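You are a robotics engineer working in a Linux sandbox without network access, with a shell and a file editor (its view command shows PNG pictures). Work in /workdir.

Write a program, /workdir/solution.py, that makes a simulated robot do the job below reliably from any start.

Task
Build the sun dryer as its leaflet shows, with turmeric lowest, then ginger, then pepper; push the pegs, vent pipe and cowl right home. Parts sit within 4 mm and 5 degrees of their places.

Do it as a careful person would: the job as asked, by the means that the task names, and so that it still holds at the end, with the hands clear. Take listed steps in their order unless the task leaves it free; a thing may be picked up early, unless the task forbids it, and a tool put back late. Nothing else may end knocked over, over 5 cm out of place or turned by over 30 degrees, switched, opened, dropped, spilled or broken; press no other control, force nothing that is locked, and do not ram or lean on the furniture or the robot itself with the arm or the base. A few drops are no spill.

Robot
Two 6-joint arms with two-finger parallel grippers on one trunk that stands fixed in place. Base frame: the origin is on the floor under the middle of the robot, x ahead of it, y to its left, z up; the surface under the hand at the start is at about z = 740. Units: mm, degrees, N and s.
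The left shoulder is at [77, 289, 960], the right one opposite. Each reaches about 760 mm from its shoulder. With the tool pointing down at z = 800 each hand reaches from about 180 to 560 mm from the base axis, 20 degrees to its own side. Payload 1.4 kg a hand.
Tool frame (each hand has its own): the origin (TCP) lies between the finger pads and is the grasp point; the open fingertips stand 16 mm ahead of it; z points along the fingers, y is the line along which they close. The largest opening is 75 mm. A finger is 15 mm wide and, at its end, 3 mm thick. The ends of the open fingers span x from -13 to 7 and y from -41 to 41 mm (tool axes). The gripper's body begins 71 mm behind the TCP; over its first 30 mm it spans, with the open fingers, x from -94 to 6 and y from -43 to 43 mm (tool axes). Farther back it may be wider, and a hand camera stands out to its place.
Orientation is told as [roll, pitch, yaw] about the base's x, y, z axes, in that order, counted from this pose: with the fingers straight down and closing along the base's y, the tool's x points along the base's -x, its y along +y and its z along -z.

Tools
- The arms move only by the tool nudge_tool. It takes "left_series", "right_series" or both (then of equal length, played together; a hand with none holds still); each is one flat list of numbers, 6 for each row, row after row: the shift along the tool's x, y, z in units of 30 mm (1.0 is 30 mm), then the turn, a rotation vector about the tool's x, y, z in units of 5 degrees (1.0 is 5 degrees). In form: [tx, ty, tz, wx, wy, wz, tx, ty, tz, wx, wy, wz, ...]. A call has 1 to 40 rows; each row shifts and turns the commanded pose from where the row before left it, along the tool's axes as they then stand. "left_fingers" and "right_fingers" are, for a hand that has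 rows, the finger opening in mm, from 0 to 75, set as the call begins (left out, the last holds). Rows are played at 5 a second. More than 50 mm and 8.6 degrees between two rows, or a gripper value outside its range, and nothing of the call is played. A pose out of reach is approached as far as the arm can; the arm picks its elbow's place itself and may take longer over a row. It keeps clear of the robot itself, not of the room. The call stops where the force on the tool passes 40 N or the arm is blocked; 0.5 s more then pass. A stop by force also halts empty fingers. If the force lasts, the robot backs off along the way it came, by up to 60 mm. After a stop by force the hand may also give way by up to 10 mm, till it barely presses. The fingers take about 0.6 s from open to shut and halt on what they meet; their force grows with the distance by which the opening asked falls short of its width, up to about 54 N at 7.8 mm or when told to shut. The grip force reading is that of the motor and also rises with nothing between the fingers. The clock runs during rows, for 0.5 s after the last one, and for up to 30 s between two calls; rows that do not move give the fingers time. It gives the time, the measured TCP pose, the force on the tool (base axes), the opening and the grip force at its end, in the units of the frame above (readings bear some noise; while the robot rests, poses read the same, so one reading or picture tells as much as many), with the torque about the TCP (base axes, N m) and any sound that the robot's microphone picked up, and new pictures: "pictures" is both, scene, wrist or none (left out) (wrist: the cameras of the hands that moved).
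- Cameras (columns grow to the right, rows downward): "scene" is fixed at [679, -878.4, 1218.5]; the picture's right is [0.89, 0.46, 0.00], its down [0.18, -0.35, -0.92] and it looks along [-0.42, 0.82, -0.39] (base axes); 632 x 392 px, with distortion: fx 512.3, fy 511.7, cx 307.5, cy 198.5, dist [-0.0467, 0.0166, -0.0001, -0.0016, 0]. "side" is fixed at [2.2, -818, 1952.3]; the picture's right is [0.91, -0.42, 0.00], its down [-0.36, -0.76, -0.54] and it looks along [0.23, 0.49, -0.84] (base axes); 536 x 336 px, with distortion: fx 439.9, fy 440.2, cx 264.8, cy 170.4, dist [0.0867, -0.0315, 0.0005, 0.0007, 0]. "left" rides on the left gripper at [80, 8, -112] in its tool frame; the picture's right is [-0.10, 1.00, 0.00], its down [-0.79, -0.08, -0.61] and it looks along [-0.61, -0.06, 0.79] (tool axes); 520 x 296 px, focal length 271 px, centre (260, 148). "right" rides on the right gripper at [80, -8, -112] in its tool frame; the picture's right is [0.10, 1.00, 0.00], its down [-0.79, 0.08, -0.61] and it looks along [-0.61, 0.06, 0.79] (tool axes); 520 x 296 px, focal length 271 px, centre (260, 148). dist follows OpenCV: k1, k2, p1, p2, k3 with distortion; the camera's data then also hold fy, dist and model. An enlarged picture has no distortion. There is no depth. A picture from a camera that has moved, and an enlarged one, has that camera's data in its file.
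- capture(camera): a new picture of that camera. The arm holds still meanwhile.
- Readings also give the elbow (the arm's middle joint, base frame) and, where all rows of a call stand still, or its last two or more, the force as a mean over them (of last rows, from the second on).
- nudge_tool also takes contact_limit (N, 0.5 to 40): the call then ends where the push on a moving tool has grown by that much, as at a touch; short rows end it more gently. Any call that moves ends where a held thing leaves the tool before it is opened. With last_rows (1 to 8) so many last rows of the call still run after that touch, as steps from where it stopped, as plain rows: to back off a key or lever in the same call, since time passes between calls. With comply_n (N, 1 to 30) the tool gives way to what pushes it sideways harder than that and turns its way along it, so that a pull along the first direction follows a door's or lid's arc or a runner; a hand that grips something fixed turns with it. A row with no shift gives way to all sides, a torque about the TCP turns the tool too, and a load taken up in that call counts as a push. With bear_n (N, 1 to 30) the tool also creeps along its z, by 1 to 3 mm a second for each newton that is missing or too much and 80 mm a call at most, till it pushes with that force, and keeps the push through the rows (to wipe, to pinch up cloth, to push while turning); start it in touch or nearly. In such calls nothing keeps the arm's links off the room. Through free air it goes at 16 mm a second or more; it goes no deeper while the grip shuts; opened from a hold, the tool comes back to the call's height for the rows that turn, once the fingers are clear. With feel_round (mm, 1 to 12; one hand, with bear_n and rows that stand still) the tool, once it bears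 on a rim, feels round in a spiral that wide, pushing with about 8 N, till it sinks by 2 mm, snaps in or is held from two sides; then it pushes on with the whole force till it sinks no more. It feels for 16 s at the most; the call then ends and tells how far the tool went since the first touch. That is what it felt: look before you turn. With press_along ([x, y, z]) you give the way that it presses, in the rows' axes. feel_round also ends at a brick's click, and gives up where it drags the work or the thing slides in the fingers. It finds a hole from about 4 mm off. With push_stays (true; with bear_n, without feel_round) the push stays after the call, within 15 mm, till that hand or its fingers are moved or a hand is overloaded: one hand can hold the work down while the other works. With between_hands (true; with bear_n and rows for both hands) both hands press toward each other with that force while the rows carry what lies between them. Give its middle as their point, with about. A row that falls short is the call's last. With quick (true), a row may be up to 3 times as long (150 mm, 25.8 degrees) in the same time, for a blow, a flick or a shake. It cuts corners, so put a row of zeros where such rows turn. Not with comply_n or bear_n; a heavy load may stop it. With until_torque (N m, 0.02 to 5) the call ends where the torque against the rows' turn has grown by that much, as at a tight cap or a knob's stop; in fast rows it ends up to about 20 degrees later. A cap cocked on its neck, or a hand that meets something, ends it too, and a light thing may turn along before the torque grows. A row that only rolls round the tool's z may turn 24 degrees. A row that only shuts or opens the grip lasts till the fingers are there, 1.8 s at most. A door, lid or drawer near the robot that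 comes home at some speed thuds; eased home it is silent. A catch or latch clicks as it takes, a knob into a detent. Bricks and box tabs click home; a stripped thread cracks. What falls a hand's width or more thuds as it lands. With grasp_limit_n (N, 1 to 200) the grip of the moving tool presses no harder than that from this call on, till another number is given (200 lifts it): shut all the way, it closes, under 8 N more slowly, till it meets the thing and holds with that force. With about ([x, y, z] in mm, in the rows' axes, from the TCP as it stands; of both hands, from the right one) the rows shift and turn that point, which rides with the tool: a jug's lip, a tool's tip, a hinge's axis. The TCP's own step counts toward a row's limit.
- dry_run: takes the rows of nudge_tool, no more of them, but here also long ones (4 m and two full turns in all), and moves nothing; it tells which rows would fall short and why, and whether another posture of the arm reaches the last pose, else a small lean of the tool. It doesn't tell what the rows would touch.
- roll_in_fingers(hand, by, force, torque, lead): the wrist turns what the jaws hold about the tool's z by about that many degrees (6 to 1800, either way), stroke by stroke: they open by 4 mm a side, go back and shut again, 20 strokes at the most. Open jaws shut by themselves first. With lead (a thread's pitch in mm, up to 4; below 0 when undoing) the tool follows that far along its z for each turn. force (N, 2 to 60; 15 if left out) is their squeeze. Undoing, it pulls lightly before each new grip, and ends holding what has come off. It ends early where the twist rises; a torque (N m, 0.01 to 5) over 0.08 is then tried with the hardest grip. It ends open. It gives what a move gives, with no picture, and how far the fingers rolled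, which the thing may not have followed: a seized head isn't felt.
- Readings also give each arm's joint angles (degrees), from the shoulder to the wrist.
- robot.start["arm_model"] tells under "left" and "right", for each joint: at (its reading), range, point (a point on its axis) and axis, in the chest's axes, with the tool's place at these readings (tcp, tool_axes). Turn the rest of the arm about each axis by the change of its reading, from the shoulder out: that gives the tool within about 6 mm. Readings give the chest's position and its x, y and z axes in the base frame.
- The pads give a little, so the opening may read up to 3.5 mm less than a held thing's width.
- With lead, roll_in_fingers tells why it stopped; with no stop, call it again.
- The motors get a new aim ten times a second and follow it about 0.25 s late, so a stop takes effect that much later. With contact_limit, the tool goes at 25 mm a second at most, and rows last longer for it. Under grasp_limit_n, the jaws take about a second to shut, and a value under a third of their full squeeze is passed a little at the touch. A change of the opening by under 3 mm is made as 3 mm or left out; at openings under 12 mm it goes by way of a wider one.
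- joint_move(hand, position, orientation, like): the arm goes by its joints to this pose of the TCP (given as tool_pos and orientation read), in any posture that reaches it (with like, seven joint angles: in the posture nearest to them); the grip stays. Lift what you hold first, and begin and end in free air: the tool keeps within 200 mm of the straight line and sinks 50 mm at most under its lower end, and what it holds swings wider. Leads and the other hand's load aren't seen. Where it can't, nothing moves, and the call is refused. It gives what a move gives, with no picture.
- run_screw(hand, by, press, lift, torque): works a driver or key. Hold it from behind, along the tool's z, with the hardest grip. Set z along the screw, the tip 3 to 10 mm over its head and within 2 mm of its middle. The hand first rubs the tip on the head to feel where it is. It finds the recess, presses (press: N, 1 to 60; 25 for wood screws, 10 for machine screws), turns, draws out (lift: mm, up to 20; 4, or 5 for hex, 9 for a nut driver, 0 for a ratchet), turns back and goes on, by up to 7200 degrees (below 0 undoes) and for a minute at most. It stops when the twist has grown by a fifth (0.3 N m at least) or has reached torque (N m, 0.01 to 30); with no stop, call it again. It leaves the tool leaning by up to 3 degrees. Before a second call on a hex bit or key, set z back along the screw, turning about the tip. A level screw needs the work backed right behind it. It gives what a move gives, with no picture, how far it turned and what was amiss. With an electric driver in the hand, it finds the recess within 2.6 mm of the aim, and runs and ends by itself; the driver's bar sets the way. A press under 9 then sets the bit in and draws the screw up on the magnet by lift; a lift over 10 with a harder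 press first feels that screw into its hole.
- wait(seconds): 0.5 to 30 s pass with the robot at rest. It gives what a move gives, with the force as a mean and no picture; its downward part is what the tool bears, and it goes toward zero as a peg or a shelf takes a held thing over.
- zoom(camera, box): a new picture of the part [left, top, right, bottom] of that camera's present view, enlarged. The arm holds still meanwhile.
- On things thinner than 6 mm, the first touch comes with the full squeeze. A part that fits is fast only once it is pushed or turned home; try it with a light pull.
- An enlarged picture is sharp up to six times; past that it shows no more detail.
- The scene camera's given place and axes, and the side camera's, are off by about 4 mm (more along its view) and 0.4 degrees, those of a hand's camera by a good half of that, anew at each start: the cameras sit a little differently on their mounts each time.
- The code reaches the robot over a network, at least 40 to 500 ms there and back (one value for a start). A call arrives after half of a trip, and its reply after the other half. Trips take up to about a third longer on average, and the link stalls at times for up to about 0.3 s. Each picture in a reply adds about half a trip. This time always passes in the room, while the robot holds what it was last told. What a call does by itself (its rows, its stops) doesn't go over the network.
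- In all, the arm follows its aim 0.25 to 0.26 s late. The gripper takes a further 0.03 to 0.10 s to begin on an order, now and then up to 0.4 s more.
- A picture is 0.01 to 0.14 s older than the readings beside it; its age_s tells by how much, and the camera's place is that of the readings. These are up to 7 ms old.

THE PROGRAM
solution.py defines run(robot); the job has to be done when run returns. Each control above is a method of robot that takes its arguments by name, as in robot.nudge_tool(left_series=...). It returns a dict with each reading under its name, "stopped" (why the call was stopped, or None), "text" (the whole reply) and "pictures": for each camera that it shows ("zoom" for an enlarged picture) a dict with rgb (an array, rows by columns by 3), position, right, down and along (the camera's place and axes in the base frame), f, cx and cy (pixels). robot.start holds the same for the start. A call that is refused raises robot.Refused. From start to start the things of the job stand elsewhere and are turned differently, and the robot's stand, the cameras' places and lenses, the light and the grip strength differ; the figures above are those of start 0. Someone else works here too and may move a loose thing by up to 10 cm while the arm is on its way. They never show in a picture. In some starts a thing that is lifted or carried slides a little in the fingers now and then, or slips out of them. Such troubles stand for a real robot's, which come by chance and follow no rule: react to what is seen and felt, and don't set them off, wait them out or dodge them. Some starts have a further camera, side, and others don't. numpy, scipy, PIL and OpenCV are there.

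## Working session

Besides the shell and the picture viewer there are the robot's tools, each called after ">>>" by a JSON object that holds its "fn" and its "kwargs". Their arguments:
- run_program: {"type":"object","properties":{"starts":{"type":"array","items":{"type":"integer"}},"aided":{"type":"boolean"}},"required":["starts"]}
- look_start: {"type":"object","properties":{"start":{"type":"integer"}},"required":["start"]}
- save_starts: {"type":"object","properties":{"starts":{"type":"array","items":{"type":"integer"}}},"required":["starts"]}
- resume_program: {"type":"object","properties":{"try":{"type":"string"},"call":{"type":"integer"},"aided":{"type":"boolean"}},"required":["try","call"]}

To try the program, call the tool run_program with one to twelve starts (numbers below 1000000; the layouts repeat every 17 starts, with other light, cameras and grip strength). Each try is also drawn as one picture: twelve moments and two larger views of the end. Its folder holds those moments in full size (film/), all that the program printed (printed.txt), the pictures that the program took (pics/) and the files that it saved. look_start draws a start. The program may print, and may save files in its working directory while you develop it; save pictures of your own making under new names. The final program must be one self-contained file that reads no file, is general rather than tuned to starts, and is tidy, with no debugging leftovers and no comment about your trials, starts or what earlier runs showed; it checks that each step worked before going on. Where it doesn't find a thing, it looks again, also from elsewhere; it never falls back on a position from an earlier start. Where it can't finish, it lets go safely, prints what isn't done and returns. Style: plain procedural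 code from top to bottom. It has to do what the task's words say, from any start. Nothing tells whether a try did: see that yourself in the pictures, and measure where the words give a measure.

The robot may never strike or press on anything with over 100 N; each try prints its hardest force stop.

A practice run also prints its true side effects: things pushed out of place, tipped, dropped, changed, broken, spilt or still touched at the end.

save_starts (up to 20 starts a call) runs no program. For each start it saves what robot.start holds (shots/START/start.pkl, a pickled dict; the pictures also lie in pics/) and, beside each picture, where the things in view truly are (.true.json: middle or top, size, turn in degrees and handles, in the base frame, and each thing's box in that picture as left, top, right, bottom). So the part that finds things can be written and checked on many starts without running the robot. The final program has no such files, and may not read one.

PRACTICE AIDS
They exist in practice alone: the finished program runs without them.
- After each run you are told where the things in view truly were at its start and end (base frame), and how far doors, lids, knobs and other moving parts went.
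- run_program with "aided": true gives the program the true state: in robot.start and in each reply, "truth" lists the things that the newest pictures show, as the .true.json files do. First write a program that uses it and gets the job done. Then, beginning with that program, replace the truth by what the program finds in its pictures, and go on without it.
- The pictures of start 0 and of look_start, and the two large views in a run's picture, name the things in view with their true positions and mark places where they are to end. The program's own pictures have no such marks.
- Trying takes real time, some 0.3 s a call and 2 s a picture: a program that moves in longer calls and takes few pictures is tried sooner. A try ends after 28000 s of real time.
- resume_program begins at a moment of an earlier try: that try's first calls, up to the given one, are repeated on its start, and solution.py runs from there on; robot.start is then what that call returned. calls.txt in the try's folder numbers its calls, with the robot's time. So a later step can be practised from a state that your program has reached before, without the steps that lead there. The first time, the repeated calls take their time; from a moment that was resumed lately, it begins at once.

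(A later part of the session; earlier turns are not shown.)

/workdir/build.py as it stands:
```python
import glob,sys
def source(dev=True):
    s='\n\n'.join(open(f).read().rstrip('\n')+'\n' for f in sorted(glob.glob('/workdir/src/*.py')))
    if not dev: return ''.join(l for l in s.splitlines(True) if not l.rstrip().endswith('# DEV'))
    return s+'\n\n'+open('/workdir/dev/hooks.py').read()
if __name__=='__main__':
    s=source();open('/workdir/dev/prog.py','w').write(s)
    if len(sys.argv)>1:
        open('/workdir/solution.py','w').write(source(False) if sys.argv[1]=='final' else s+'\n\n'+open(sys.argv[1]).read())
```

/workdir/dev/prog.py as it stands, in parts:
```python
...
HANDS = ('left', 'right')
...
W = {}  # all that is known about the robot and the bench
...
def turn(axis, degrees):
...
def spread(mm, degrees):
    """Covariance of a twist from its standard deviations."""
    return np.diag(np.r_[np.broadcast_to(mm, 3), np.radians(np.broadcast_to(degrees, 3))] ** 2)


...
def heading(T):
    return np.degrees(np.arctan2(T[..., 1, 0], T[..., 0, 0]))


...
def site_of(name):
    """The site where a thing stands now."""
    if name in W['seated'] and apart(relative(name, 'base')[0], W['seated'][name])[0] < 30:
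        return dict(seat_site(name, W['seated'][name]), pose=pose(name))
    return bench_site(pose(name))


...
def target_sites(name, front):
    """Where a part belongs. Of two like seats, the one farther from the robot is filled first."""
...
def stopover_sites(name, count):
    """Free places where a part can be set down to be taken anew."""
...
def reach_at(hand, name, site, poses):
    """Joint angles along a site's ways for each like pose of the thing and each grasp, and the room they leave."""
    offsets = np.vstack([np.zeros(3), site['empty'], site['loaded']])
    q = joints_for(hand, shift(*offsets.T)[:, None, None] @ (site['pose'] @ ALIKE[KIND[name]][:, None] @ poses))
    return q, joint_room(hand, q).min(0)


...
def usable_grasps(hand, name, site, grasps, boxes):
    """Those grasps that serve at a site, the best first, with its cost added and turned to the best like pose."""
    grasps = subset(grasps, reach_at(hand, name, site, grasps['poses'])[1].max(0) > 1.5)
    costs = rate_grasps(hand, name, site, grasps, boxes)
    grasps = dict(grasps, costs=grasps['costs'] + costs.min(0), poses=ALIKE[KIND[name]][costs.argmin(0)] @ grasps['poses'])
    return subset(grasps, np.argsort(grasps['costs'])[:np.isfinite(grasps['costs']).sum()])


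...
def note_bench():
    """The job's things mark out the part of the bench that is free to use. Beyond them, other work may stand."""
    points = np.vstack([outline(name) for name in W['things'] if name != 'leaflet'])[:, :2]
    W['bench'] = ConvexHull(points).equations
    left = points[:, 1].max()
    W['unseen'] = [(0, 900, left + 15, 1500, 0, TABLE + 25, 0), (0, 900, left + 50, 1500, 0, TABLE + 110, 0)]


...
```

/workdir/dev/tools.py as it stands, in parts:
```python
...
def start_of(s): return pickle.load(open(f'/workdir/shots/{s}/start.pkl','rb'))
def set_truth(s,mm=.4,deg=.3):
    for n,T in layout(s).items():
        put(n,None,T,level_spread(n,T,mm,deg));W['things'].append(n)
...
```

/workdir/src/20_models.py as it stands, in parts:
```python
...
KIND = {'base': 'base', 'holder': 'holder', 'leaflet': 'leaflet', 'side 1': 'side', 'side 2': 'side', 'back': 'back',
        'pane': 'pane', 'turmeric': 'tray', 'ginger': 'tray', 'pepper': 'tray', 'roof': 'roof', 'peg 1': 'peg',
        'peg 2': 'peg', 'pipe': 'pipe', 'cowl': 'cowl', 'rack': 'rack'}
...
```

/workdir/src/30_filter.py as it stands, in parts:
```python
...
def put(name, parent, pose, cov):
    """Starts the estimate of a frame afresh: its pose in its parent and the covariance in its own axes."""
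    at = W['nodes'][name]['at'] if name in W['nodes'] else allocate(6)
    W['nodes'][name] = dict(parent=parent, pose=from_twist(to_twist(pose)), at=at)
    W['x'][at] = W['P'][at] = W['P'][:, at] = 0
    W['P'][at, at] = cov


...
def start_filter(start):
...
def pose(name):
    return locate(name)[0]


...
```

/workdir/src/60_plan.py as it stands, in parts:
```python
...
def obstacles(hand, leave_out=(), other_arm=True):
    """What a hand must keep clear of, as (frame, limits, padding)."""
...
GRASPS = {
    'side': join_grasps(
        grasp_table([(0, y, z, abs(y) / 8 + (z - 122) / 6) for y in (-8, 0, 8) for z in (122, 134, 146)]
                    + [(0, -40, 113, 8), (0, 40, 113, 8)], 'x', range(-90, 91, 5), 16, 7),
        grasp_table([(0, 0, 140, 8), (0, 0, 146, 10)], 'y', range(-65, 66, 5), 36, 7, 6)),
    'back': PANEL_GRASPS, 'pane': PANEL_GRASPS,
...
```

```bash
cd /workdir && cat src/65_sites.py src/70_motion.py
```

```text
# ---------------------------------------------------------------- where things are taken and set

SEATS = {'side': [shift(-80, 0, 20), turn('z', 180) @ shift(-80, 0, 20)], 'back': [shift(0, 58, 20)],
         'pane': [shift(0, -58, 20)], 'turmeric': [shift(z=50)], 'ginger': [shift(z=82)], 'pepper': [shift(z=114)],
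         'roof': [shift(z=145)], 'peg': [shift(-88, 0, 164), turn('z', 180) @ shift(-88, 0, 164)],
         'pipe': [shift(z=158.7)], 'cowl': [shift(z=203.2)]}
PANELS = ('back', 'pane')
# A part's way in, as offsets from its seat: where it is looked at, just before the mouth, just inside it, and on.
INTO_SLOT = [(0, 0, 30), (0, 0, 24), (0, 0, 11)]
INTO_GROOVES = [(0, 0, 135), (0, 0, 129), (0, 0, 115), (0, 0, 80), (0, 0, 40)]
WAYS_IN = {'side': INTO_SLOT, 'back': INTO_GROOVES, 'pane': INTO_GROOVES,
           'tray': [(0, -132, 3), (0, -124, 3), (0, -106, 3), (0, -92, 3), (0, -45, 3), (0, 0, 3)],
           'roof': [(0, 0, 45), (0, 0, 39), (0, 0, 24)], 'peg': [(-36, 0, 16), (-33, 0, 0.5), (-21, 0, 0.5)],
           'pipe': [(0, 0, 24), (0, 0, 18), (0, 0, 5)], 'cowl': [(0, 0, 20), (0, 0, 14), (0, 0, 3)]}
WAYS_OUT = {'tray': [(0, 0, 18), (0, -35, 18), (0, -70, 18)]}  # the empty hand's
RISE = [(0, 0, 18), (0, 0, 42)]


def bench_site(T):
    """A place on the bench, with the offsets that a hand passes with and without the thing."""
    return dict(frame=None, seat=T, pose=T, loaded=np.array([(0, 0, 44.0), (0, 0, 16)]), empty=np.array(RISE, float), cost=0)


def holder_site(seat):
    return dict(bench_site(pose('holder') @ seat), frame='holder', seat=seat, loaded=np.array(INTO_SLOT, float))


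def seat_site(name, home, short=0):
    """A place in the dryer. A peg is let go some way short of its home, where the fingers are clear of the tenon."""
    T = pose('base') @ home @ shift(-short)
    return dict(frame='base', seat=home @ shift(-short), home=home, pose=T, cost=short / 4,
                loaded=np.add(WAYS_IN[KIND[name]], (short, 0, 0)) @ T[:3, :3].T,
                empty=np.array(WAYS_OUT.get(KIND[name], RISE)) @ T[:3, :3].T)


def site_of(name):
    """The site where a thing stands now."""
    if name in W['seated'] and apart(relative(name, 'base')[0], W['seated'][name])[0] < 30:
        return dict(seat_site(name, W['seated'][name]), pose=pose(name))
    return bench_site(pose(name))


def is_taken(name, seat):
    return any(other != name and apart(seat, taken)[0] < 0.5 for other, taken in W['seated'].items())


def target_sites(name, front):
    """Where a part belongs. Of two like seats, the one farther from the robot is filled first."""
    seats = [front @ seat for seat in SEATS.get(name, SEATS.get(KIND[name])) if not is_taken(name, front @ seat)]
    seats.sort(key=lambda seat: -(pose('base') @ seat)[0, 3])
    if KIND[name] == 'peg':
        return [seat_site(name, seat, short) for seat in seats for short in (8, 14, 19)]
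    return [seat_site(name, seat) for seat in seats[:1]]


def stopover_sites(name, count):
    """Free places where a part can be set down to be taken anew."""
    if name in PANELS:
        grooves = [SEATS[panel][0] for panel in PANELS]
        return [holder_site(IN_HOLDER[name])] + [seat_site(name, seat) for seat in grooves if not is_taken(name, seat)]
    T = (shift(RNG.uniform(200, 580, count), RNG.uniform(-480, 480, count), TABLE) @ turn('z', RNG.uniform(0, 360, count))
         @ REST_POSES[KIND[name]][0])
    balls = load_balls(name, np.eye(4))
    centres = apply(T, balls[:, :3])
    on_bench = (centres[..., :2] @ W['bench'][:, :2].T + W['bench'][:, 2]).max((1, 2)) < 0
    boxes = [(np.eye(4), np.array(ROOM[0], float), 0.0)]
    boxes += [b for other in W['things'] if other != name for b in thing_boxes(other, pose(other))]
    return [bench_site(place) for place in T[on_bench & (gaps_to(centres, balls[:, 3], boxes) > 25)]]


def reach_at(hand, name, site, poses):
    """Joint angles along a site's ways for each like pose of the thing and each grasp, and the room they leave."""
    offsets = np.vstack([np.zeros(3), site['empty'], site['loaded']])
    q = joints_for(hand, shift(*offsets.T)[:, None, None] @ (site['pose'] @ ALIKE[KIND[name]][:, None] @ poses))
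    return q, joint_room(hand, q).min(0)


def rate_grasps(hand, name, site, grasps, boxes, least=0.8):
    """Cost, by like pose and grasp, of handling a thing at a site; infinite where it can't be done."""
    q, room = reach_at(hand, name, site, grasps['poses'])
    gaps = np.where(room > least + 0.7, 40.0, -99.0)
    for k, (width, opening) in itertools.product(range(len(q)), set(zip(grasps['widths'], grasps['openings']))):
        empty, alive = k <= len(site['empty']), (gaps > least) & (grasps['widths'] == width)
        gaps[alive] = np.minimum(gaps[alive], clearance(hand, q[k][alive], gripper_balls(opening if empty else width),
                                                        boxes + (thing_boxes(name, site['pose']) if empty else [])))
    costs = 50 / (np.maximum(room, 0) + 2) + 12 / (np.maximum(gaps - least, 0) + 1) + site['cost']
    return np.where(gaps > least, costs, np.inf)


def usable_grasps(hand, name, site, grasps, boxes):
    """Those grasps that serve at a site, the best first, with its cost added and turned to the best like pose."""
    grasps = subset(grasps, reach_at(hand, name, site, grasps['poses'])[1].max(0) > 1.5)
    costs = rate_grasps(hand, name, site, grasps, boxes)
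    grasps = dict(grasps, costs=grasps['costs'] + costs.min(0), poses=ALIKE[KIND[name]][costs.argmin(0)] @ grasps['poses'])
    return subset(grasps, np.argsort(grasps['costs'])[:np.isfinite(grasps['costs']).sum()])


def transfers(hand, name, grasps, source, boxes, target):
    """Plans for taking a thing at the source with some of the grasps, which all serve at the target."""
    grasps = usable_grasps(hand, name, source, grasps, boxes)
    return [dict(subset(grasps, k), hand=hand, source=source, target=target) for k in range(min(4, len(grasps['costs'])))]


def best_reach(hand, name, grasps, places):
    """For each of many poses of a thing, the most joint room that one of the grasps leaves above it."""
    poses = (ALIKE[KIND[name]][:, None] @ grasps['poses'][:40]).reshape(-1, 4, 4)
    poses = RNG.permutation(poses[(places[0] @ poses)[:, 2, 2] < -0.3])[:40]
    return joint_room(hand, joints_for(hand, shift(z=25) @ places[:, None] @ poses)).max(1, initial=-99)


def relays(name, source, endings, boxes):
    """Plans for bringing a thing to a stopover from which one of the endings (hand, grasps, target) can be had."""
    starts = {hand: usable_grasps(hand, name, source, GRASPS[KIND[name]], boxes[hand]) for hand in HANDS}
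    stops = [stop for stop in stopover_sites(name, 1500)[:400] if apart(stop['pose'], source['pose'])[0] > 5]
    if not stops or not endings:
        return []
    places = np.array([stop['pose'] for stop in stops])
    reach = np.minimum(np.max([best_reach(hand, name, starts[hand], places) for hand in HANDS], 0),
                       np.max([best_reach(hand, name, grasps, places) for hand, grasps, _ in endings], 0))
    plans = []
    for k in np.argsort(-np.minimum(reach, 20), kind='stable')[:40]:
        firsts = [plan for hand in HANDS for plan in transfers(
            hand, name, usable_grasps(hand, name, stops[k], subset(starts[hand], slice(150)), boxes[hand]),
            source, boxes[hand], stops[k])]
        onward = [plan['costs'] for hand, grasps, target in (endings if firsts else [])
                  for plan in transfers(hand, name, subset(grasps, slice(150)), stops[k], boxes[hand], target)]
        plans += [dict(plan, costs=plan['costs'] + min(onward)) for plan in (firsts if onward else [])]
        if len(plans) > 24:
            break
    return plans


def endings_at(name, targets, boxes):
    endings = [(hand, usable_grasps(hand, name, target, GRASPS[KIND[name]], boxes[hand]), target)
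               for hand in HANDS for target in targets]
    return [ending for ending in endings if len(ending[1]['costs'])]


def direct_plans(name, source, endings, boxes):
    return [plan for hand, grasps, target in endings for plan in transfers(hand, name, grasps, source, boxes[hand], target)]


def choose_plan(name, front):
    """The hand and grasp with which to take a part: straight to its seat if that can be done, else to a stopover."""
    source, boxes = site_of(name), {hand: obstacles(hand, [name], False) for hand in HANDS}
    endings = endings_at(name, target_sites(name, front), boxes)
    plans = direct_plans(name, source, endings, boxes) or relays(name, source, endings, boxes)
    if not plans:
        raise Setback('no grasp was found that serves both where it lies and where it goes')
    return min(plans, key=lambda plan: plan['costs'] * RNG.uniform(1, 1 + 0.15 * W['setbacks']))


def choose_front():
    """The dryer can face either way: the turn for which the panels and trays are the easiest to put in."""
    totals = {}
    for degrees in (0, 180):
        front, placed, totals[degrees] = turn('z', degrees), {}, 0.0
        for name in ('back',) + TRAYS + ('pane',):
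            built = [b for other, T in placed.items() for b in thing_boxes(other, T)]
            boxes = {hand: obstacles(hand, [name, *placed], False) + built for hand in HANDS}
            endings = endings_at(name, target_sites(name, front), boxes)
            detour = (100 if name != 'pane' else 1000) + min([grasps['costs'][0] for _, grasps, _ in endings], default=1000)
            totals[degrees] += min([plan['costs'] for plan in direct_plans(name, site_of(name), endings, boxes)], default=detour)
            placed[name] = pose('base') @ front @ SEATS[name][0]
    log('fronts', totals)  # DEV
    return turn('z', min(totals, key=totals.get))


def note_bench():
    """The job's things mark out the part of the bench that is free to use. Beyond them, other work may stand."""
    points = np.vstack([outline(name) for name in W['things'] if name != 'leaflet'])[:, :2]
    W['bench'] = ConvexHull(points).equations
    left = points[:, 1].max()
    W['unseen'] = [(0, 900, left + 15, 1500, 0, TABLE + 25, 0), (0, 900, left + 50, 1500, 0, TABLE + 110, 0)]
# ---------------------------------------------------------------- moving

ROW_UNITS = np.r_[30.0, 30, 30, np.radians([5, 5, 5])]
STICTION = np.array([0.04, 0.15, 0.1, 0.24, 0.28, 0.26])  # degrees by which a moving joint trails its aim
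STIFFNESS = np.array([310.0, 350, 300, 12, 12, 12])  # N m per radian
HARDEST_PUSH = 32


class Setback(Exception):
    """A step did not work; its text says how."""


def control(name, **arguments):
    reply = getattr(W['robot'], name)(**arguments)
    take_readings(reply)
    W['snaps'] += str(reply.get('heard', '')).count('snap')
    return reply


def nudge(hand, steps, gap=None, **options):
    """Plays steps (poses, each in the tool's axes after the one before) and keeps track of the arm's aim."""
    rows = to_twist(np.asarray(steps)) / ROW_UNITS
    if gap is not None:
        options[hand + '_fingers'] = float(gap)
    reply = control('nudge_tool', **{hand + '_series': rows.ravel().tolist()}, **options)
    aims = [W['aim'][hand]]
    for step in from_twist(rows * ROW_UNITS):
        aims += list(between(aims[-1], aims[-1] @ step, 8))
    W['aim'][hand] = aims[apart(np.array(aims), W['state'][hand]['read'])[0].argmin() if reply['stopped'] else -1]
    if 'measured' in str(reply['stopped']):
        W['aim'][hand] = W['state'][hand]['read']
    return not reply['stopped']


def follow(hand, q, gap=None, **options):
    """Goes through true joint angles, one a row. Tells whether the arm got through without a stop."""
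    errors, state, last = W['x'][W['arms'][hand]], W['state'][hand], true_joints(hand)
    play, trail, aims = state['play'], W['trail'][hand], [state['q']]
    for row in q:
        moving = np.abs(row - last) > 0.04
        trail = np.where(moving, np.sign(row - last) * STICTION, trail)
        play = -np.sign(trail[0]) if moving[0] else play
        last = np.where(moving, row, last)
        aims.append(row - error_terms(hand, row - errors[:6], play) @ errors + trail - W['trail'][hand])
    poses = link_frames(hand, np.array(aims), nominal_mount(hand))[5]
    steps = inv(poses[:-1]) @ poses[1:]
    through = all(nudge(hand, steps[first:first + 40], gap, **options) for first in range(0, len(steps), 40))
    moved = W['state'][hand]['q'] - state['q']
    short = np.clip(W['trail'][hand] + aims[-1] - W['state'][hand]['q'], -STICTION, STICTION)
    W['trail'][hand] = np.where(np.abs(moved) > 0.5, trail, short)
    return through


def eased(count):
    return (1 - np.cos(np.linspace(0, np.pi, count + 1)[1:, None])) / 2


def travel(hand, path, gap=None):
    for goal in path[1:]:
        start = true_joints(hand)
        tool = tool_at(hand, np.linspace(start, goal, 21))
        mm, degrees = apart(tool[:-1], tool[1:])
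        count = int(20 * max(mm.max() / 22, degrees.max() / 4.6)) + 3
        if not follow(hand, start + (goal - start) * eased(count), gap):
            raise Setback('the arm was stopped on its way')
    W['aim'][hand] = W['state'][hand]['read']


def glide(hand, T, pace=8.0, gap=None, **options):
    """Takes the tool straight to a pose, by pace mm a row. Tells whether it got through without a stop."""
    slack = from_twist(W['x'][W['nodes'][hand]['at']])
    mm, degrees = apart(pose(hand), T)
    q = joints_for(hand, between(pose(hand), T, int(max(mm / pace, 2 * degrees / pace)) + 1) @ inv(slack))
    if joint_room(hand, q).min() < -3:
        raise Setback('a pose is out of reach')
    return follow(hand, q, gap, **options)


def miss(hand, T, points, free=(0, 0, 0)):
    """How far points that ride with the tool are from where the pose T puts them, save along a free direction."""
    errors = apply(T @ inv(pose(hand)), points) - points
    return np.linalg.norm(errors - 0.7 * np.outer(errors @ free, free), axis=1).max()


def settle(hand, T, tolerance, free=(0, 0, 1), tries=5):
    """Goes to a pose in free air and corrects what the soft joints leave."""
    for _ in range(tries):
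        name = W['held'][hand]
        points = outline(name) if name else apply(pose(hand), [(0, 0, 10), (0, 0, -30), (20, 0, 0)])
        log('  miss', miss(hand, T, points, free))  # DEV
        if miss(hand, T, points, free) < tolerance:
            break
        if not glide(hand, T, 6):
            raise Setback('the arm was stopped on its way')
    W['aim'][hand] = W['state'][hand]['read']


def set_fingers(hand, gap, **options):
    nudge(hand, [np.eye(4)] * 3, gap, **options)


def relax(hand):
    """Takes the arm's aim back to where the tool is, so that it no longer presses."""
    log('  lead', tw(inv(W['state'][hand]['read']) @ W['aim'][hand]))  # DEV
    mm, degrees = apart(W['aim'][hand], W['state'][hand]['read'])
    if mm > 3:
        poses = np.concatenate([[W['aim'][hand]], between(W['aim'][hand], W['state'][hand]['read'], int(mm / 10 + degrees / 4) + 2)])
        nudge(hand, inv(poses[:-1]) @ poses[1:])


def press_down(hand, point):
    """Pushes straight down at a point, harder by steps, until something snaps. Tells whether it did.

    Each joint's aim leads by its share of the torque, so that the soft wrist pushes without tilting the tool."""
    points, axes = joint_axes(hand, link_frames(hand, true_joints(hand), pose('mount ' + hand)))
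    lead = np.degrees((axes * np.cross((point - points) / 1000, (0, 0, -1))).sum(1) / STIFFNESS)
    start, snaps, force = W['state'][hand]['q'], W['snaps'], 0

    def ramp(forces):
        poses = link_frames(hand, start + np.outer(forces, lead), nominal_mount(hand))[5]
        return nudge(hand, inv(poses[:-1]) @ poses[1:])

    while force < HARDEST_PUSH and W['snaps'] == snaps:
        force += 4
        if not ramp(force - np.array([4, 2, 0, 0, 0])):
            return W['snaps'] > snaps
    ramp(np.linspace(force, 0, force // 3 + 2))
    return W['snaps'] > snaps
```

```bash
cd /workdir && cat src/80_skills.py dev/hooks.py dev/tools.py dev/run1.py dev/t_plan.py dev/t_pinch.py dev/t_snap.py
```

```text
# ---------------------------------------------------------------- handling

SIDES = ('side 1', 'side 2')
ANCHORS = {'side': ('base',), 'pipe': ('roof',), 'cowl': ('pipe',)}  # what takes a part, where not the sides


def path_to(hand, goal, gap):
    name, upright = W['held'][hand], None
    balls = gripper_balls(max(gap, W['state'][hand]['gap']))
    if name:
        T = relative(name, hand)[0]
        balls = np.vstack([balls, load_balls(name, T)])
        upright = T[:3, 2] if KIND[name] == 'tray' else None
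    return find_path(hand, true_joints(hand), goal, balls, obstacles(hand, [name]), upright)


def go(hand, goal, gap=None):
    """Takes an arm to true joint angles by a clear way."""
    path = path_to(hand, goal, gap or 0)
    if path is None:
        raise Setback('no clear way was found')
    travel(hand, path, gap)


def park(hand):
    if np.abs(true_joints(hand) - PARK).max() > 10:
        go(hand, PARK)


def opening_for(name):
    return GRASPS[KIND[name]]['width'] + 2 * GRASPS[KIND[name]]['play']


def in_tool_spread(name, T, mm, degrees):
    """Covariance, in a held thing's axes, from standard deviations in the tool's; T is its pose in the tool."""
    A = adjoint(inv(T))
    return without_spin(name, A @ spread(mm, degrees) @ A.T)


def still_held(hand):
    name = W['held'][hand]
    return abs(W['state'][hand]['gap'] - GRASPS[KIND[name]]['width'] + 1.2) < 3.2


def take(hand, name, grasp, site):
    """Looks at a thing from close by, grips it and lifts it."""
    opening, T = opening_for(name), pose(name) @ grasp
    views = np.array([shift(z=up) @ T @ shift(z=-back) for back, up in ((65, 0), (45, 25), (25, 45), (0, 60), (0, 42))])
    q = joints_for(hand, views)
    go(hand, q[np.minimum(clearance(hand, q, gripper_balls(opening), obstacles(hand)), 10).argmax()], opening)
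    matches = study(snapshot(hand), W['things'])
    matches.update(study(snapshot(hand, outline(name)), [name]))
    log_truth(name)  # DEV
    if matches.get(name, 0) < GOOD_MATCH:
        raise Setback('it was not where it had been seen')
    go(hand, joints_for(hand, shift(z=18) @ pose(name) @ grasp))
    if study(snapshot(hand), [name]).get(name, 1) < GOOD_MATCH:
        raise Setback('it was not where it had been seen')
    settle(hand, shift(z=18) @ pose(name) @ grasp, 1.2)
    if not glide(hand, pose(name) @ grasp, 5, contact_limit=12):
        raise Setback('the fingers met something')
    settle(hand, pose(name) @ grasp, 1.2, (0, 0, 0), 3)
    log('  before grip', tw(inv(pose(hand)) @ pose(name) @ grasp))  # DEV
    set_fingers(hand, 0)
    off = to_twist(relative(name, hand)[0] @ grasp) * (1, 0, 1, 0, 1, 0)
    in_hand = from_twist(off) @ inv(grasp)
    put(name, hand, in_hand, in_tool_spread(name, in_hand, (0.8, 0.3, 0.8), 0.8))
    W['held'][hand] = name
    if not still_held(hand):
        raise Setback('the fingers missed it')
    glide(hand, shift(*site['loaded'][0]) @ pose(hand), 6)


def seat_pose(name, seat):
    """Where a part belongs, going by the parts that take it."""
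    T = pose('base') @ seat
    anchors = ANCHORS.get(KIND[name], SIDES)
    if KIND[name] == 'peg':
        anchors = [min(SIDES, key=lambda side: apart(W['seated'][side], seat)[0])]
    T[:3, 3] = np.mean([(pose(other) @ inv(W['seated'].get(other, np.eye(4))) @ seat)[:3, 3] for other in anchors], 0)
    return T


def look_at_work(hand, name, seat):
    """Measures a held part and the dryer together."""
    near = apply(pose('base') @ seat, box(*model_of(name)['boxes'][0, :6]))
    pictures = []
    for camera in ('scene', hand):
        pictures.append(snapshot(camera, np.vstack([outline(name), near])))
        study(pictures[-1], ['base'] + list(W['seated']))
    matches = study_together(pictures, name)
    log('  doubt', doubt(name, 'base'), np.round(matches, 2), 'in hand', tw(relative(name, hand)[0] @ inv(W['nodes'][name]['pose'])))  # DEV
    return max(matches, default=0) > GOOD_MATCH


def let_go(hand, name, seat):
    """Takes the push off a thing that stands, opens the fingers and leaves it to the filter as part of the dryer."""
    relax(hand)
    T = relative(name, 'base')[0]
    set_fingers(hand, opening_for(name))
    W['held'][hand] = None
    put(name, 'base', T, without_spin(name, spread(0.8, 0.5)))
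    W['seated'][name] = seat


def put_in(hand, name, site):
    kind = KIND[name]
    cost = rate_grasps(hand, name, site, inv(relative(name, hand)[0])[None], obstacles(hand, [name]), -1.0)[:, 0]
    if np.isinf(cost.min()):
        raise Setback('its place is out of reach with this grip')
    like = ALIKE[kind][cost.argmin()]

    def goal(offset):
        return seat_pose(name, site['seat']) @ shift(*offset) @ like @ inv(relative(name, hand)[0])

    way = WAYS_IN[kind]
    go(hand, joints_for(hand, goal(way[0])))
    if not still_held(hand):
        raise Setback('it slipped out of the fingers')
    loosen(name, in_tool_spread(name, relative(name, hand)[0], (2, 0.2, 2), (0.7, 3, 0.7)))
    look_at_work(hand, name, site['seat'])
    settle(hand, goal(way[0]), 1.0)
    look_at_work(hand, name, site['seat'])
    log_truth(name)  # DEV
    settle(hand, goal(way[0]), 1.0)
    checkpoint('hover ' + name)  # DEV
    if kind == 'peg':  # DEV
        way = way[:2] + [(-30, 0, 0.7), (-24, 0, 0.5), (-16, 0, 0.5), (-8, 0, 0.5), (-3, 0, 0.5), (0, 0, 0.5), (3, 0, 0.5)]  # DEV
    if kind in ('pipe', 'cowl'):  # DEV
        way = way[:1] + [(0, 0, z) for z in (16, 12, 8, 4, 0, -3, -3)]  # DEV
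    for offset in way[1:] + [(2, 0, 0.5) if kind == 'peg' else (0, 0, -2)]:
        glide(hand, goal(offset), 4, contact_limit=25)
        log('  at', offset, tw(inv(seat_pose(name, site['seat']) @ like) @ pose(name)))  # DEV
    let_go(hand, name, site['seat'] @ like)
    start = pose(hand)
    for offset in site['empty']:
        glide(hand, shift(*offset) @ start)
    for camera in (hand, 'scene'):
        study(snapshot(camera, outline(name)), ['base'] + list(W['seated']))
    log('  result', name, tw(inv(site['seat'] @ like) @ relative(name, 'base')[0]))  # DEV
    log_truth(name)  # DEV
# ---- dev hooks
import os as _os,pickle as _pk,time as _tm,json as _js,glob as _gl
np.set_printoptions(precision=2,suppress=True,linewidth=170)
DEV=dict(log=None,calls=0,truth=[],t=0,pics=0,t0=_tm.time())
_NAME={'slate dryer base':'base','dryer side':'side','black back panel':'back','turmeric tray':'turmeric','ginger tray':'ginger','pepper tray':'pepper','framed front pane':'pane','glazed dryer roof':'roof','roof peg':'peg','black vent pipe':'pipe','vent cowl':'cowl','panel holder':'holder','sun dryer leaflet':'leaflet'}
def log(*a):
    s=' '.join(f'{x:.2f}' if isinstance(x,float) else str(x) for x in a)
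    if DEV['log']: DEV['log'].write(s+'\n');DEV['log'].flush()
    elif DEV.get('echo'): print(s)
def tw(T): return np.round(to_twist(T)*[1,1,1,57.3,57.3,57.3],2)
def note_fit(picture,name,fit):
    d=apart(relative(name,picture['eye'])[0],fit['pose'])
    log(f"      fit {picture['camera']} f{picture['f']:.0f} {name} m{fit['match']:.2f} n{fit['worth']:.0f} w{fit['width']:.1f} d{d[0]:.1f}mm {d[1]:.1f}deg")
class Proxy:
    def __init__(s,r): s.r=r;s.start=r.start;s.Refused=r.Refused;DEV['truth']=r.start.get('truth',[])
    def __getattr__(s,k):
        f=getattr(s.r,k)
        def g(**a):
            r=f(**a);DEV['calls']+=1;DEV['t']=r.get('time_s',DEV['t']);DEV['reply']=r
            if r.get('truth'): DEV['truth']=r['truth']
            h=[h for h in HANDS if h+'_series' in a]
            o=f"  [{DEV['calls']}] {DEV['t']:.0f}s {k}"
            if h:
                h=h[0];rows=np.reshape(a[h+'_series'],(-1,6))
                o+=f" {h} n{len(rows)} {np.linalg.norm(rows[:,:3],axis=1).sum()*30:.1f}mm pos{r[h+'_tool_pos']} F{r.get(h+'_mean force',r[h+'_ft_force'])} gap{r[h+'_finger_gap']} g{r[h+'_finger_force']}"
            o+=' '+' '.join(f'{x}={y}' for x,y in a.items() if not x.endswith('_series'))
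            if r.get('stopped'): o+=' STOPPED '+str(r['stopped'])
            extra=[l for l in r['text'].splitlines() if not l.startswith(('time_s','left_','right_','chest','left joints','right joints'))]
            if extra and k not in('zoom','capture'): o+=' || '+' '.join(extra)[:400]
            log(o);return r
        return g
def dev_start(robot):
    DEV['log']=open('log.txt','w');DEV['s']=int(_os.getcwd().split('start')[-1].split('_')[0]);return Proxy(robot)
def checkpoint(tag):
    d={k:v for k,v in W.items() if k not in('robot','layers','pictures')}
    _pk.dump((d,DEV['calls']),open(f"ck_{DEV['calls']:04d}_{tag.replace(' ','')}.pkl",'wb'));log('== checkpoint',tag,'call',DEV['calls'],f"cpu {_tm.process_time():.0f} wall {_tm.time()-DEV['t0']:.0f}")
def restore(path):
    d,DEV['calls']=_pk.load(open(path,'rb'));W.update(d)
def _tpose(t):
    n=_NAME[t['name']];c=t['centre'];T=shift(c[0],c[1],t['foot_top_z'][0])@turn('z',t['yaw'])
    if n=='side': return T@shift(-5)
    if n=='leaflet': return T@turn('z',90)@shift(-96.5)
    return T@REST_POSES[n][0]
def dev_layout(s):
    th={}
    for f in sorted(_gl.glob(f'/workdir/shots/{s%17}/pics/*.true.json')):
        for t in _js.load(open(f))['things']:
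            if t['name'] in _NAME: th[(t['name'],tuple(t['centre']))]=t
    out={}
    for t in sorted(th.values(),key=lambda t:-t['centre'][1]):
        n=_NAME[t['name']]
        if n in('side','peg'): n+=' 2' if n+' 1' in out else ' 1'
        out[n]=_tpose(t)
    if 'holder' not in out: out['holder']=out['side 1']@inv(IN_HOLDER['side 1'])
    return out
def log_truth(name):
    """true middle of a thing against the estimate, in the dryer's axes"""
    c=apply(pose(name),model_of(name)['middle'])[0]
    L=[t for t in DEV['truth'] if _NAME.get(t['name'])==name.split()[0]]
    if not L: return
    t=min(L,key=lambda t:np.linalg.norm(t['centre']-c));B=pose('base')
    log('    truth',name,'in base',apply(inv(B),t['centre'])[0],'est',apply(inv(B),c)[0],'yaw',t['yaw'],'est',round(heading(pose(name)),1),'tilt',t.get('tilt'),t['foot_top_z'],t['size'])
def note_picture(picture,names):
    if not DEV['log'] or not picture or picture.get('noted'): return
    picture['noted']=1;_os.makedirs('snap',exist_ok=True)
    d={k:v for k,v in W.items() if k not in('robot','layers','pictures')}
    picture.setdefault('call',DEV['calls']);k=picture['call']
    while _os.path.exists(f'snap/{k}.pkl'): k=str(k)+'b'
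    _pk.dump((d,picture,list(names)),open(f'snap/{k}.pkl','wb'));log('    snap',k)
import os
os.environ['OPENBLAS_NUM_THREADS']='1'
import sys,pickle,json,glob,time
sys.path.insert(0,'/workdir/dev')
import prog
from prog import *
from PIL import Image
np.set_printoptions(precision=2,suppress=True,linewidth=170)
NAME={'slate dryer base':'base','dryer side':'side','black back panel':'back','turmeric tray':'turmeric','ginger tray':'ginger','pepper tray':'pepper','framed front pane':'pane','glazed dryer roof':'roof','roof peg':'peg','black vent pipe':'pipe','vent cowl':'cowl','panel holder':'holder','sun dryer leaflet':'leaflet'}
def tpose(t):
    n=NAME[t['name']];c=t['centre'];T=shift(c[0],c[1],t['foot_top_z'][0])@turn('z',t['yaw'])
    if n=='side': return T@shift(-5)
    if n=='leaflet': return T@turn('z',90)@shift(-96.5)
    return T@REST_POSES[n][0]
def layout(s):
    th={}
    for f in sorted(glob.glob(f'/workdir/shots/{s%17}/pics/*.true.json')):
        for t in json.load(open(f))['things']:
            if t['name'] in NAME: th[(t['name'],tuple(t['centre']))]=t
    out={}
    for t in sorted(th.values(),key=lambda t:-t['centre'][1]):
        n=NAME[t['name']]
        if n in('side','peg'): n+=' 2' if n+' 1' in out else ' 1'
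        out[n]=tpose(t)
    if 'holder' not in out: out['holder']=out['side 1']@inv(IN_HOLDER['side 1'])
    return out
def start_of(s): return pickle.load(open(f'/workdir/shots/{s}/start.pkl','rb'))
def set_truth(s,mm=.4,deg=.3):
    for n,T in layout(s).items():
        put(n,None,T,level_spread(n,T,mm,deg));W['things'].append(n)
def overlay(pic,names=None,scale=2,gamma=1):
    img=cv2.resize(pic['rgb'],None,fx=scale,fy=scale,interpolation=cv2.INTER_CUBIC)
    if gamma!=1: img=(255*(img/255.)**gamma).astype(np.uint8)
    for n in names or W['things']:
        S=edge_samples(pic,model_of(n),relative(n,pic['eye'])[0],stage(pic['camera'],[n]))
        for u,nn in zip(S['uv'],S['normal']):
            t=np.array([nn[1],-nn[0]])*.7
            a,b=[tuple(int(round(v)) for v in (((u+w*t)+.5)*scale-.5)*16) for w in(-1,1)]
            cv2.line(img,a,b,(0,255,0),1,cv2.LINE_AA,4)
    return img
def sheet(ims,cols,path='/tmp/m.png',labels=None):
    H=max(i.shape[0] for i in ims);Wd=max(i.shape[1] for i in ims);rows=-(-len(ims)//cols)
    m=np.zeros((rows*H,cols*Wd,3),np.uint8)
    for k,i in enumerate(ims):
        m[k//cols*H:k//cols*H+i.shape[0],k%cols*Wd:k%cols*Wd+i.shape[1]]=i
        if labels: cv2.putText(m,str(labels[k]),(k%cols*Wd+4,k//cols*H+14),0,.5,(255,255,0))
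    Image.fromarray(m).save(path)
def dev_known(robot):
    W['robot']=robot=dev_start(robot);start_filter(robot.start);W['seated']={};W['aim']={h:W['state'][h]['read'] for h in HANDS};W['trail']={h:np.zeros(6) for h in HANDS}
    for n,T in dev_layout(DEV['s']).items():
        put(n,None,T,level_spread(n,T,1.5,1.0));W['things'].append(n)
    big=[n for n in W['things'] if KIND[n] not in('peg','leaflet')]
    study(make_picture('scene',robot.start['pictures']['scene']),big)
    for h in HANDS: park(h)
    for h in HANDS:
        for q in ([15,10,85,70,90,0],[30,20,75,65,110,70],[20,15,80,70,70,-70],[35,5,105,55,90,20]):
            travel(h,[None,np.array(q,float)]);study(snapshot(h),big)
        park(h)
def run(robot):
    dev_known(robot)
    front=turn('z',{0:180,5:0,14:0,2:0,13:0,16:0,11:0,15:180}[DEV['s']%17])
    for name in ['side 1','side 2','back','pane','roof','peg 1','peg 2','pipe','cowl']:
      for attempt in range(2):
        checkpoint(name)
        source=bench_site(pose(name));targets=[seat_site(name,s) for s in free_seats(name,front)]
        plans=sorted([p for h in HANDS for p in transfers(h,name,source,targets,obstacles(h,[name],False))],key=lambda p:p['cost'])
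        if not plans: log('no plan',name);break
        p=plans[0];log('plan',name,p['hand'],p['cost'],tw(p['grasp']));h=p['hand']
        park(OTHER[h])
        try:
            take(h,name,p['grasp'],source)
        except Setback as e:
            log('SETBACK',e);print(name,e);W['held'][h]=None;set_fingers(h,opening_for(name));glide(h,shift(z=80)@pose(h));snapshot(h)
            L=[t for t in DEV['truth'] if _NAME.get(t['name'])==name.split()[0]]
            if L:
                T=min([_tpose(t) for t in L],key=lambda T:apart(T,source['pose'])[0]);put(name,None,T,level_spread(name,T,1,1))
            continue
        try: put_in(h,name,p['target'])
        except Setback as e:
            log('SETBACK',e);print(name,e);return
        break
    checkpoint('end')
from tools import *
ORDER=['side 1','side 2','back','turmeric','ginger','pepper','pane','roof','peg 1','peg 2','pipe','cowl']
def setup(s,dx=0):
    W.clear();start_filter(start_of(s));set_truth(s);note_bench()
    for h in HANDS: W['x'][W['nodes']['mount '+h]['at']][0]=dx
dx=float(sys.argv[1])
for s in map(int,sys.argv[2:]):
    setup(s,dx);t=time.time();out=[];front=np.eye(4)
    for n in ORDER:
        if n=='back': front=choose_front();out.append(f'F{heading(front):.0f}')
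        o=n[:3]+':'
        for k in range(3):
            try: p=choose_plan(n,front)
            except Setback: o+='---';T=target_sites(n,front)[0];break
            T=p['target'];o+=f"{p['hand'][0].upper()}{p['costs']:.0f}"+('w' if p['widths']==36 else '')
            if any(np.allclose(T['pose'],x['pose']) for x in target_sites(n,front)): break
            o+='>'
            if T['frame']=='base': W['seated'][n]=T['home']
            put(n,None,T['pose'],spread(.3,.1))
        out.append(o)
        if 'home' not in T: T=target_sites(n,front)[0]
        W['seated'][n]=T['home'];put(n,'base',T['home'],spread(.3,.1))
    print(s,' '.join(out),f'{time.time()-t:.0f}s',flush=True)
from tools import *
ORDER=['side 1','side 2','back','turmeric','ginger','pepper','pane','roof']
# in the peg's seat frame: head x -18..0, tenon x 0..16 (z -7..11.5, y +-18), shaft +-3.5
def blade(T,p,x):
    """signed depth of points p (y,z on plane x) inside the finger's outline"""
    P=apply(inv(T),np.column_stack([np.full(len(p),x),p]))
    return np.minimum(np.minimum(16-P[...,2],7-P[...,0]),(P[...,0]+5+(16-P[...,2])*.75)*.8)
g=lambda a,b,c,d,n=7:np.array([(y,z) for y in np.linspace(a,b,n) for z in np.linspace(c,d,n)])
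C=[];K=[]
for lean,tilt,yaw,flip,y,z in itertools.product(range(-75,76,15),range(-20,26,5),range(-25,26,5),(90,-90),range(-12,13,3),range(-4,11,2)):
    K.append((lean,tilt,yaw,flip,y,z))
K=np.array(K,float)
C=shift(-1,K[:,4],K[:,5])@turn('z',K[:,2])@turn('y',K[:,1])@turn('x',K[:,0])@turn('z',K[:,3])@DOWN@shift(z=-16)
head=blade(C,g(-7,7,-7,7),-18).max(1);shaft=np.maximum(blade(C,g(-3.5,3.5,-3.5,3.5,3),16).max(1),blade(C,g(-3,3,-3,3,3),26).max(1));ten=blade(C,g(-18,18,-7,11.5),16).max(1)
tips=apply(C,[(x,y,16) for x in(-5,7) for y in(-24,24)])[...,2].min(1)+7
m=np.min([head-2,-shaft,ten-2,tips],0);print(len(C),[(t,(m>t).sum()) for t in(1,1.5,2,2.5,3)])
ok=m>1.8;C,K,m=C[ok],K[ok],m[ok];print('tilts',np.unique(K[:,1],return_counts=True))
for s in range(17):
    W.clear();start_filter(start_of(s));set_truth(s);W['seated']={}
    for h in HANDS: W['x'][W['nodes']['mount '+h]['at']][0]=-12
    for n in ORDER:
        seat=free_seats(n,np.eye(4))[0];W['seated'][n]=seat;put(n,'base',seat,spread(.3,.1))
    out=[]
    for seat in SEATS['peg']:
        S=pose('base')@seat;o=f"hole({S[0,3]:.0f},{S[1,3]:.0f},{heading(S):.0f})"
        for h in HANDS:
            q=joints_for(h,S@C);r=np.minimum(joint_room(h,q),joint_room(h,joints_for(h,shift(z=25)@S@C)));i=np.flatnonzero(r>2)
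            c=clearance(h,q[i],gripper_balls(48),obstacles(h,[],False));i=i[c>1]
            o+=f" {h[0]}:{len(i)}"
            if len(i): j=i[np.argmin(np.abs(K[i,1])+np.abs(K[i,2])+np.abs(K[i,0])/10)];o+=str(K[j,:3].astype(int).tolist())
        out.append(o)
    print(s,' | '.join(out))
from tools import *
run=sys.argv[1];ims=[];lab=[]
for k in sys.argv[2:]:
    raw=k.endswith('r');k=k.rstrip('r')
    d,pic,names=pickle.load(open(f'/workdir/runs/{run}/snap/{k}.pkl','rb'));W.clear();W.update(d)
    s=620/pic['rgb'].shape[1]
    ims.append(cv2.resize((255*(pic['rgb']/255.)**.7).astype(np.uint8),None,fx=s,fy=s,interpolation=cv2.INTER_CUBIC) if raw else overlay(pic,None,s,.7));lab.append(k)
sheet(ims,2,labels=lab)
```

```bash
cd /workdir && sed -i 's/REST_POSES\[n\]\[0\]/REST_POSES[KIND.get(n,n)][0]/' dev/tools.py dev/hooks.py && python3 build.py && cd dev && (timeout 550 python3 t_plan.py 0 0 1 2 3 4 5 6 7 8 > /tmp/p0.txt 2>&1 &) ; cd /workdir/dev && timeout 550 python3 t_plan.py 0 9 10 11 12 13 14 15 16 > /tmp/p1.txt 2>&1; sleep 5; cat /tmp/p0.txt /tmp/p1.txt
```

```text
0 sid:R6 sid:R6 F0 bac:R10 tur:--- gin:L13 pep:L14 pan:R24 roo:R13 peg:R15 peg:--- pip:L10 cow:L7 6s
1 sid:R7 sid:R6 F180 bac:R9 tur:R14 gin:L18 pep:L22 pan:R24 roo:R13 peg:R17 peg:L42>R19 pip:L20>R9 cow:L7 5s
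2 sid:R7 sid:R6 F0 bac:R12 tur:L17 gin:L12 pep:L12 pan:R24 roo:L14 peg:L19 peg:--- pip:L9 cow:L6 5s
3 sid:R19>R10 sid:R23>R7 F180 bac:R9 tur:L16 gin:R15 pep:L19 pan:R24 roo:R13 peg:--- peg:R28>R14 pip:L10 cow:L7 6s
4 sid:R6 sid:R6 F0 bac:R10 tur:--- gin:R13 pep:L17 pan:R25 roo:R13 peg:--- peg:--- pip:L18 cow:L7 6s
5 sid:L15 sid:R17w F0 bac:R9 tur:L14 gin:L14 pep:L20 pan:R24 roo:R14 peg:R14 peg:R36>R19 pip:L10 cow:L7 5s
6 sid:R22>R13 sid:R18>R7 F180 bac:R9 tur:L18 gin:L20 pep:L20 pan:R25 roo:R13 peg:--- peg:R25 pip:R14 cow:L8 5s
7 sid:R21>R12 sid:R26w F0 bac:R9 tur:L18 gin:L19 pep:L20 pan:R24 roo:R14 peg:L33>L16 peg:R22 pip:R8 cow:R7 8s
8 sid:R30 sid:R7 F0 bac:R9 tur:R13 gin:R19 pep:R16 pan:R24 roo:R13 peg:R16 peg:R32>R18 pip:L16 cow:R8 5s
9 sid:R18w sid:R17w F0 bac:R12 tur:--- gin:L15 pep:L18 pan:R25 roo:R12 peg:R17 peg:--- pip:R15 cow:R7 6s
10 sid:L28 sid:R16 F180 bac:R9 tur:L13 gin:L13 pep:L21 pan:R23 roo:R14 peg:L30>L17 peg:--- pip:L10 cow:L6 5s
11 sid:R6 sid:R6 F0 bac:R14 tur:R12 gin:R13 pep:L24 pan:R25 roo:R13 peg:R32>R15 peg:L18 pip:--- cow:R7 6s
12 sid:R24>L14 sid:R18>L7 F180 bac:R9 tur:L14 gin:L15 pep:R23 pan:R25 roo:R13 peg:--- peg:R16 pip:L15 cow:L7 6s
13 sid:R18>R7 sid:R19w F0 bac:R41>L24 tur:R12 gin:R13 pep:L26 pan:R36 roo:R13 peg:L17 peg:R19 pip:--- cow:L11 5s
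14 sid:R7 sid:R6 F0 bac:R10 tur:L13 gin:L13 pep:L11 pan:R24 roo:L14 peg:L15 peg:--- pip:--- cow:L6 5s
15 sid:R32w sid:R15>L6 F180 bac:R26 tur:L13 gin:L14 pep:L14 pan:R25 roo:L14 peg:L29>L15 peg:R31>R16 pip:L11 cow:L7 7s
16 sid:R22>R12 sid:R17>L7 F0 bac:R10 tur:--- gin:L13 pep:L12 pan:R24 roo:R13 peg:R18 peg:--- pip:--- cow:L6 9s
```

```bash
cd /workdir/dev && cat > t_plan2.py <<'E'
from tools import *
ORDER=['side 1','side 2','back','turmeric','ginger','pepper','pane','roof','peg 1','peg 2','pipe','cowl']
def setup(s,dx=0):
    W.clear();start_filter(start_of(s));set_truth(s);note_bench()
    for h in HANDS: W['x'][W['nodes']['mount '+h]['at']][0]=dx
dx=float(sys.argv[1])
for a in sys.argv[2:]:
    s,name,f=a.split(',');s=int(s);setup(s,dx);front=turn('z',int(f));name=name.replace('_',' ')
    for n in ORDER[:ORDER.index(name)]:
        T=target_sites(n,front)[0];W['seated'][n]=T['home'];put(n,'base',T['home'],spread(.3,.1))
    src=site_of(name);boxes={h:obstacles(h,[name],False) for h in HANDS}
    print(a,src['pose'][:3,3],'head',heading(src['pose']),'base',pose('base')[:2,3],heading(pose('base')))
    for h in HANDS:
        G=GRASPS[KIND[name]]
        print('  ',h,'source',len(usable_grasps(h,name,src,G,boxes[h])['costs']),'reach',(reach_at(h,name,src,G['poses'])[1].max(0)>1.5).sum(),'targets',[len(usable_grasps(h,name,t,G,boxes[h])['costs']) for t in target_sites(name,front)])
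    print('  stops',len(stopover_sites(name,1500)))
E
python3 t_plan2.py 0 0,turmeric,0 4,turmeric,0 9,turmeric,0 16,turmeric,0 0,peg_2,0 2,peg_2,0 3,peg_1,180 4,peg_1,0 4,peg_2,0 6,peg_1,180 11,pipe,0 13,pipe,0 14,pipe,0 16,pipe,0
```

```text
0,turmeric,0 [212. 137. 740.] head -102.0 base [401. -89.] -98.00000000000001
   left source 231 reach 583 targets [24]
   right source 90 reach 330 targets [24]
  stops 0
4,turmeric,0 [223. 107. 740.] head 100.99999999999999 base [ 424. -133.] -97.0
   left source 142 reach 550 targets [16]
   right source 102 reach 377 targets [24]
  stops 1
9,turmeric,0 [236.  67. 740.] head -98.00000000000001 base [ 396. -150.] -87.00000000000001
   left source 144 reach 608 targets [14]
   right source 121 reach 404 targets [26]
  stops 0
16,turmeric,0 [257. 357. 740.] head 179.0 base [398. -25.] -86.0
   left source 153 reach 486 targets [24]
   right source 0 reach 0 targets [24]
  stops 0
0,peg_2,0 [219.61 -70.15 747.  ] head 131.0 base [401. -89.] -98.00000000000001
   left source 0 reach 96 targets [0, 0, 0]
   right source 0 reach 277 targets [122, 150, 186]
  stops 584
2,peg_2,0 [ 318.46 -101.67  747.  ] head 173.0 base [447.  26.] -92.99999999999999
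   left source 0 reach 90 targets [3, 8, 10]
   right source 0 reach 120 targets [101, 114, 145]
  stops 565
3,peg_1,180 [283.2  -68.21 747.  ] head -161.0 base [ 453. -126.] 0.0
   left source 0 reach 246 targets [0, 0, 0, 64, 81, 112]
   right source 0 reach 114 targets [7, 12, 15, 50, 67, 88]
  stops 553
4,peg_1,0 [ 262.19 -174.33  747.  ] head -29.000000000000004 base [ 424. -133.] -97.0
   left source 0 reach 84 targets [72, 87, 119, 0, 0, 0]
   right source 0 reach 284 targets [22, 26, 31, 136, 158, 196]
  stops 487
4,peg_2,0 [ 215.94 -256.15  747.  ] head 23.0 base [ 424. -133.] -97.0
   left source 0 reach 128 targets [0, 0, 0]
   right source 0 reach 254 targets [136, 158, 196]
  stops 524
6,peg_1,180 [238.47 -72.57 747.  ] head 174.0 base [ 467. -128.] -34.00000000000001
   left source 0 reach 180 targets [0, 0, 0, 38, 43, 59]
   right source 0 reach 221 targets [11, 16, 20, 128, 150, 183]
  stops 674
11,pipe,0 [564.64 -85.32 754.6 ] head 171.86989764584402 base [ 446. -155.] -89.99999999999999
   left source 0 reach 0 targets [33]
   right source 0 reach 54 targets [90]
  stops 420
13,pipe,0 [538.2    7.71 754.6 ] head -83.13311945069032 base [ 480. -173.] -84.0
   left source 0 reach 14 targets [27]
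   right source 0 reach 0 targets [82]
  stops 505
14,pipe,0 [564.9   58.62 754.6 ] head -93.57633437499736 base [430.   8.] -92.99999999999999
   left source 0 reach 66 targets [75]
   right source 0 reach 0 targets [74]
  stops 523
16,pipe,0 [547.5  104.38 754.6 ] head 14.036243467926479 base [398. -25.] -86.0
   left source 0 reach 86 targets [79]
   right source 0 reach 104 targets [83]
  stops 650
```

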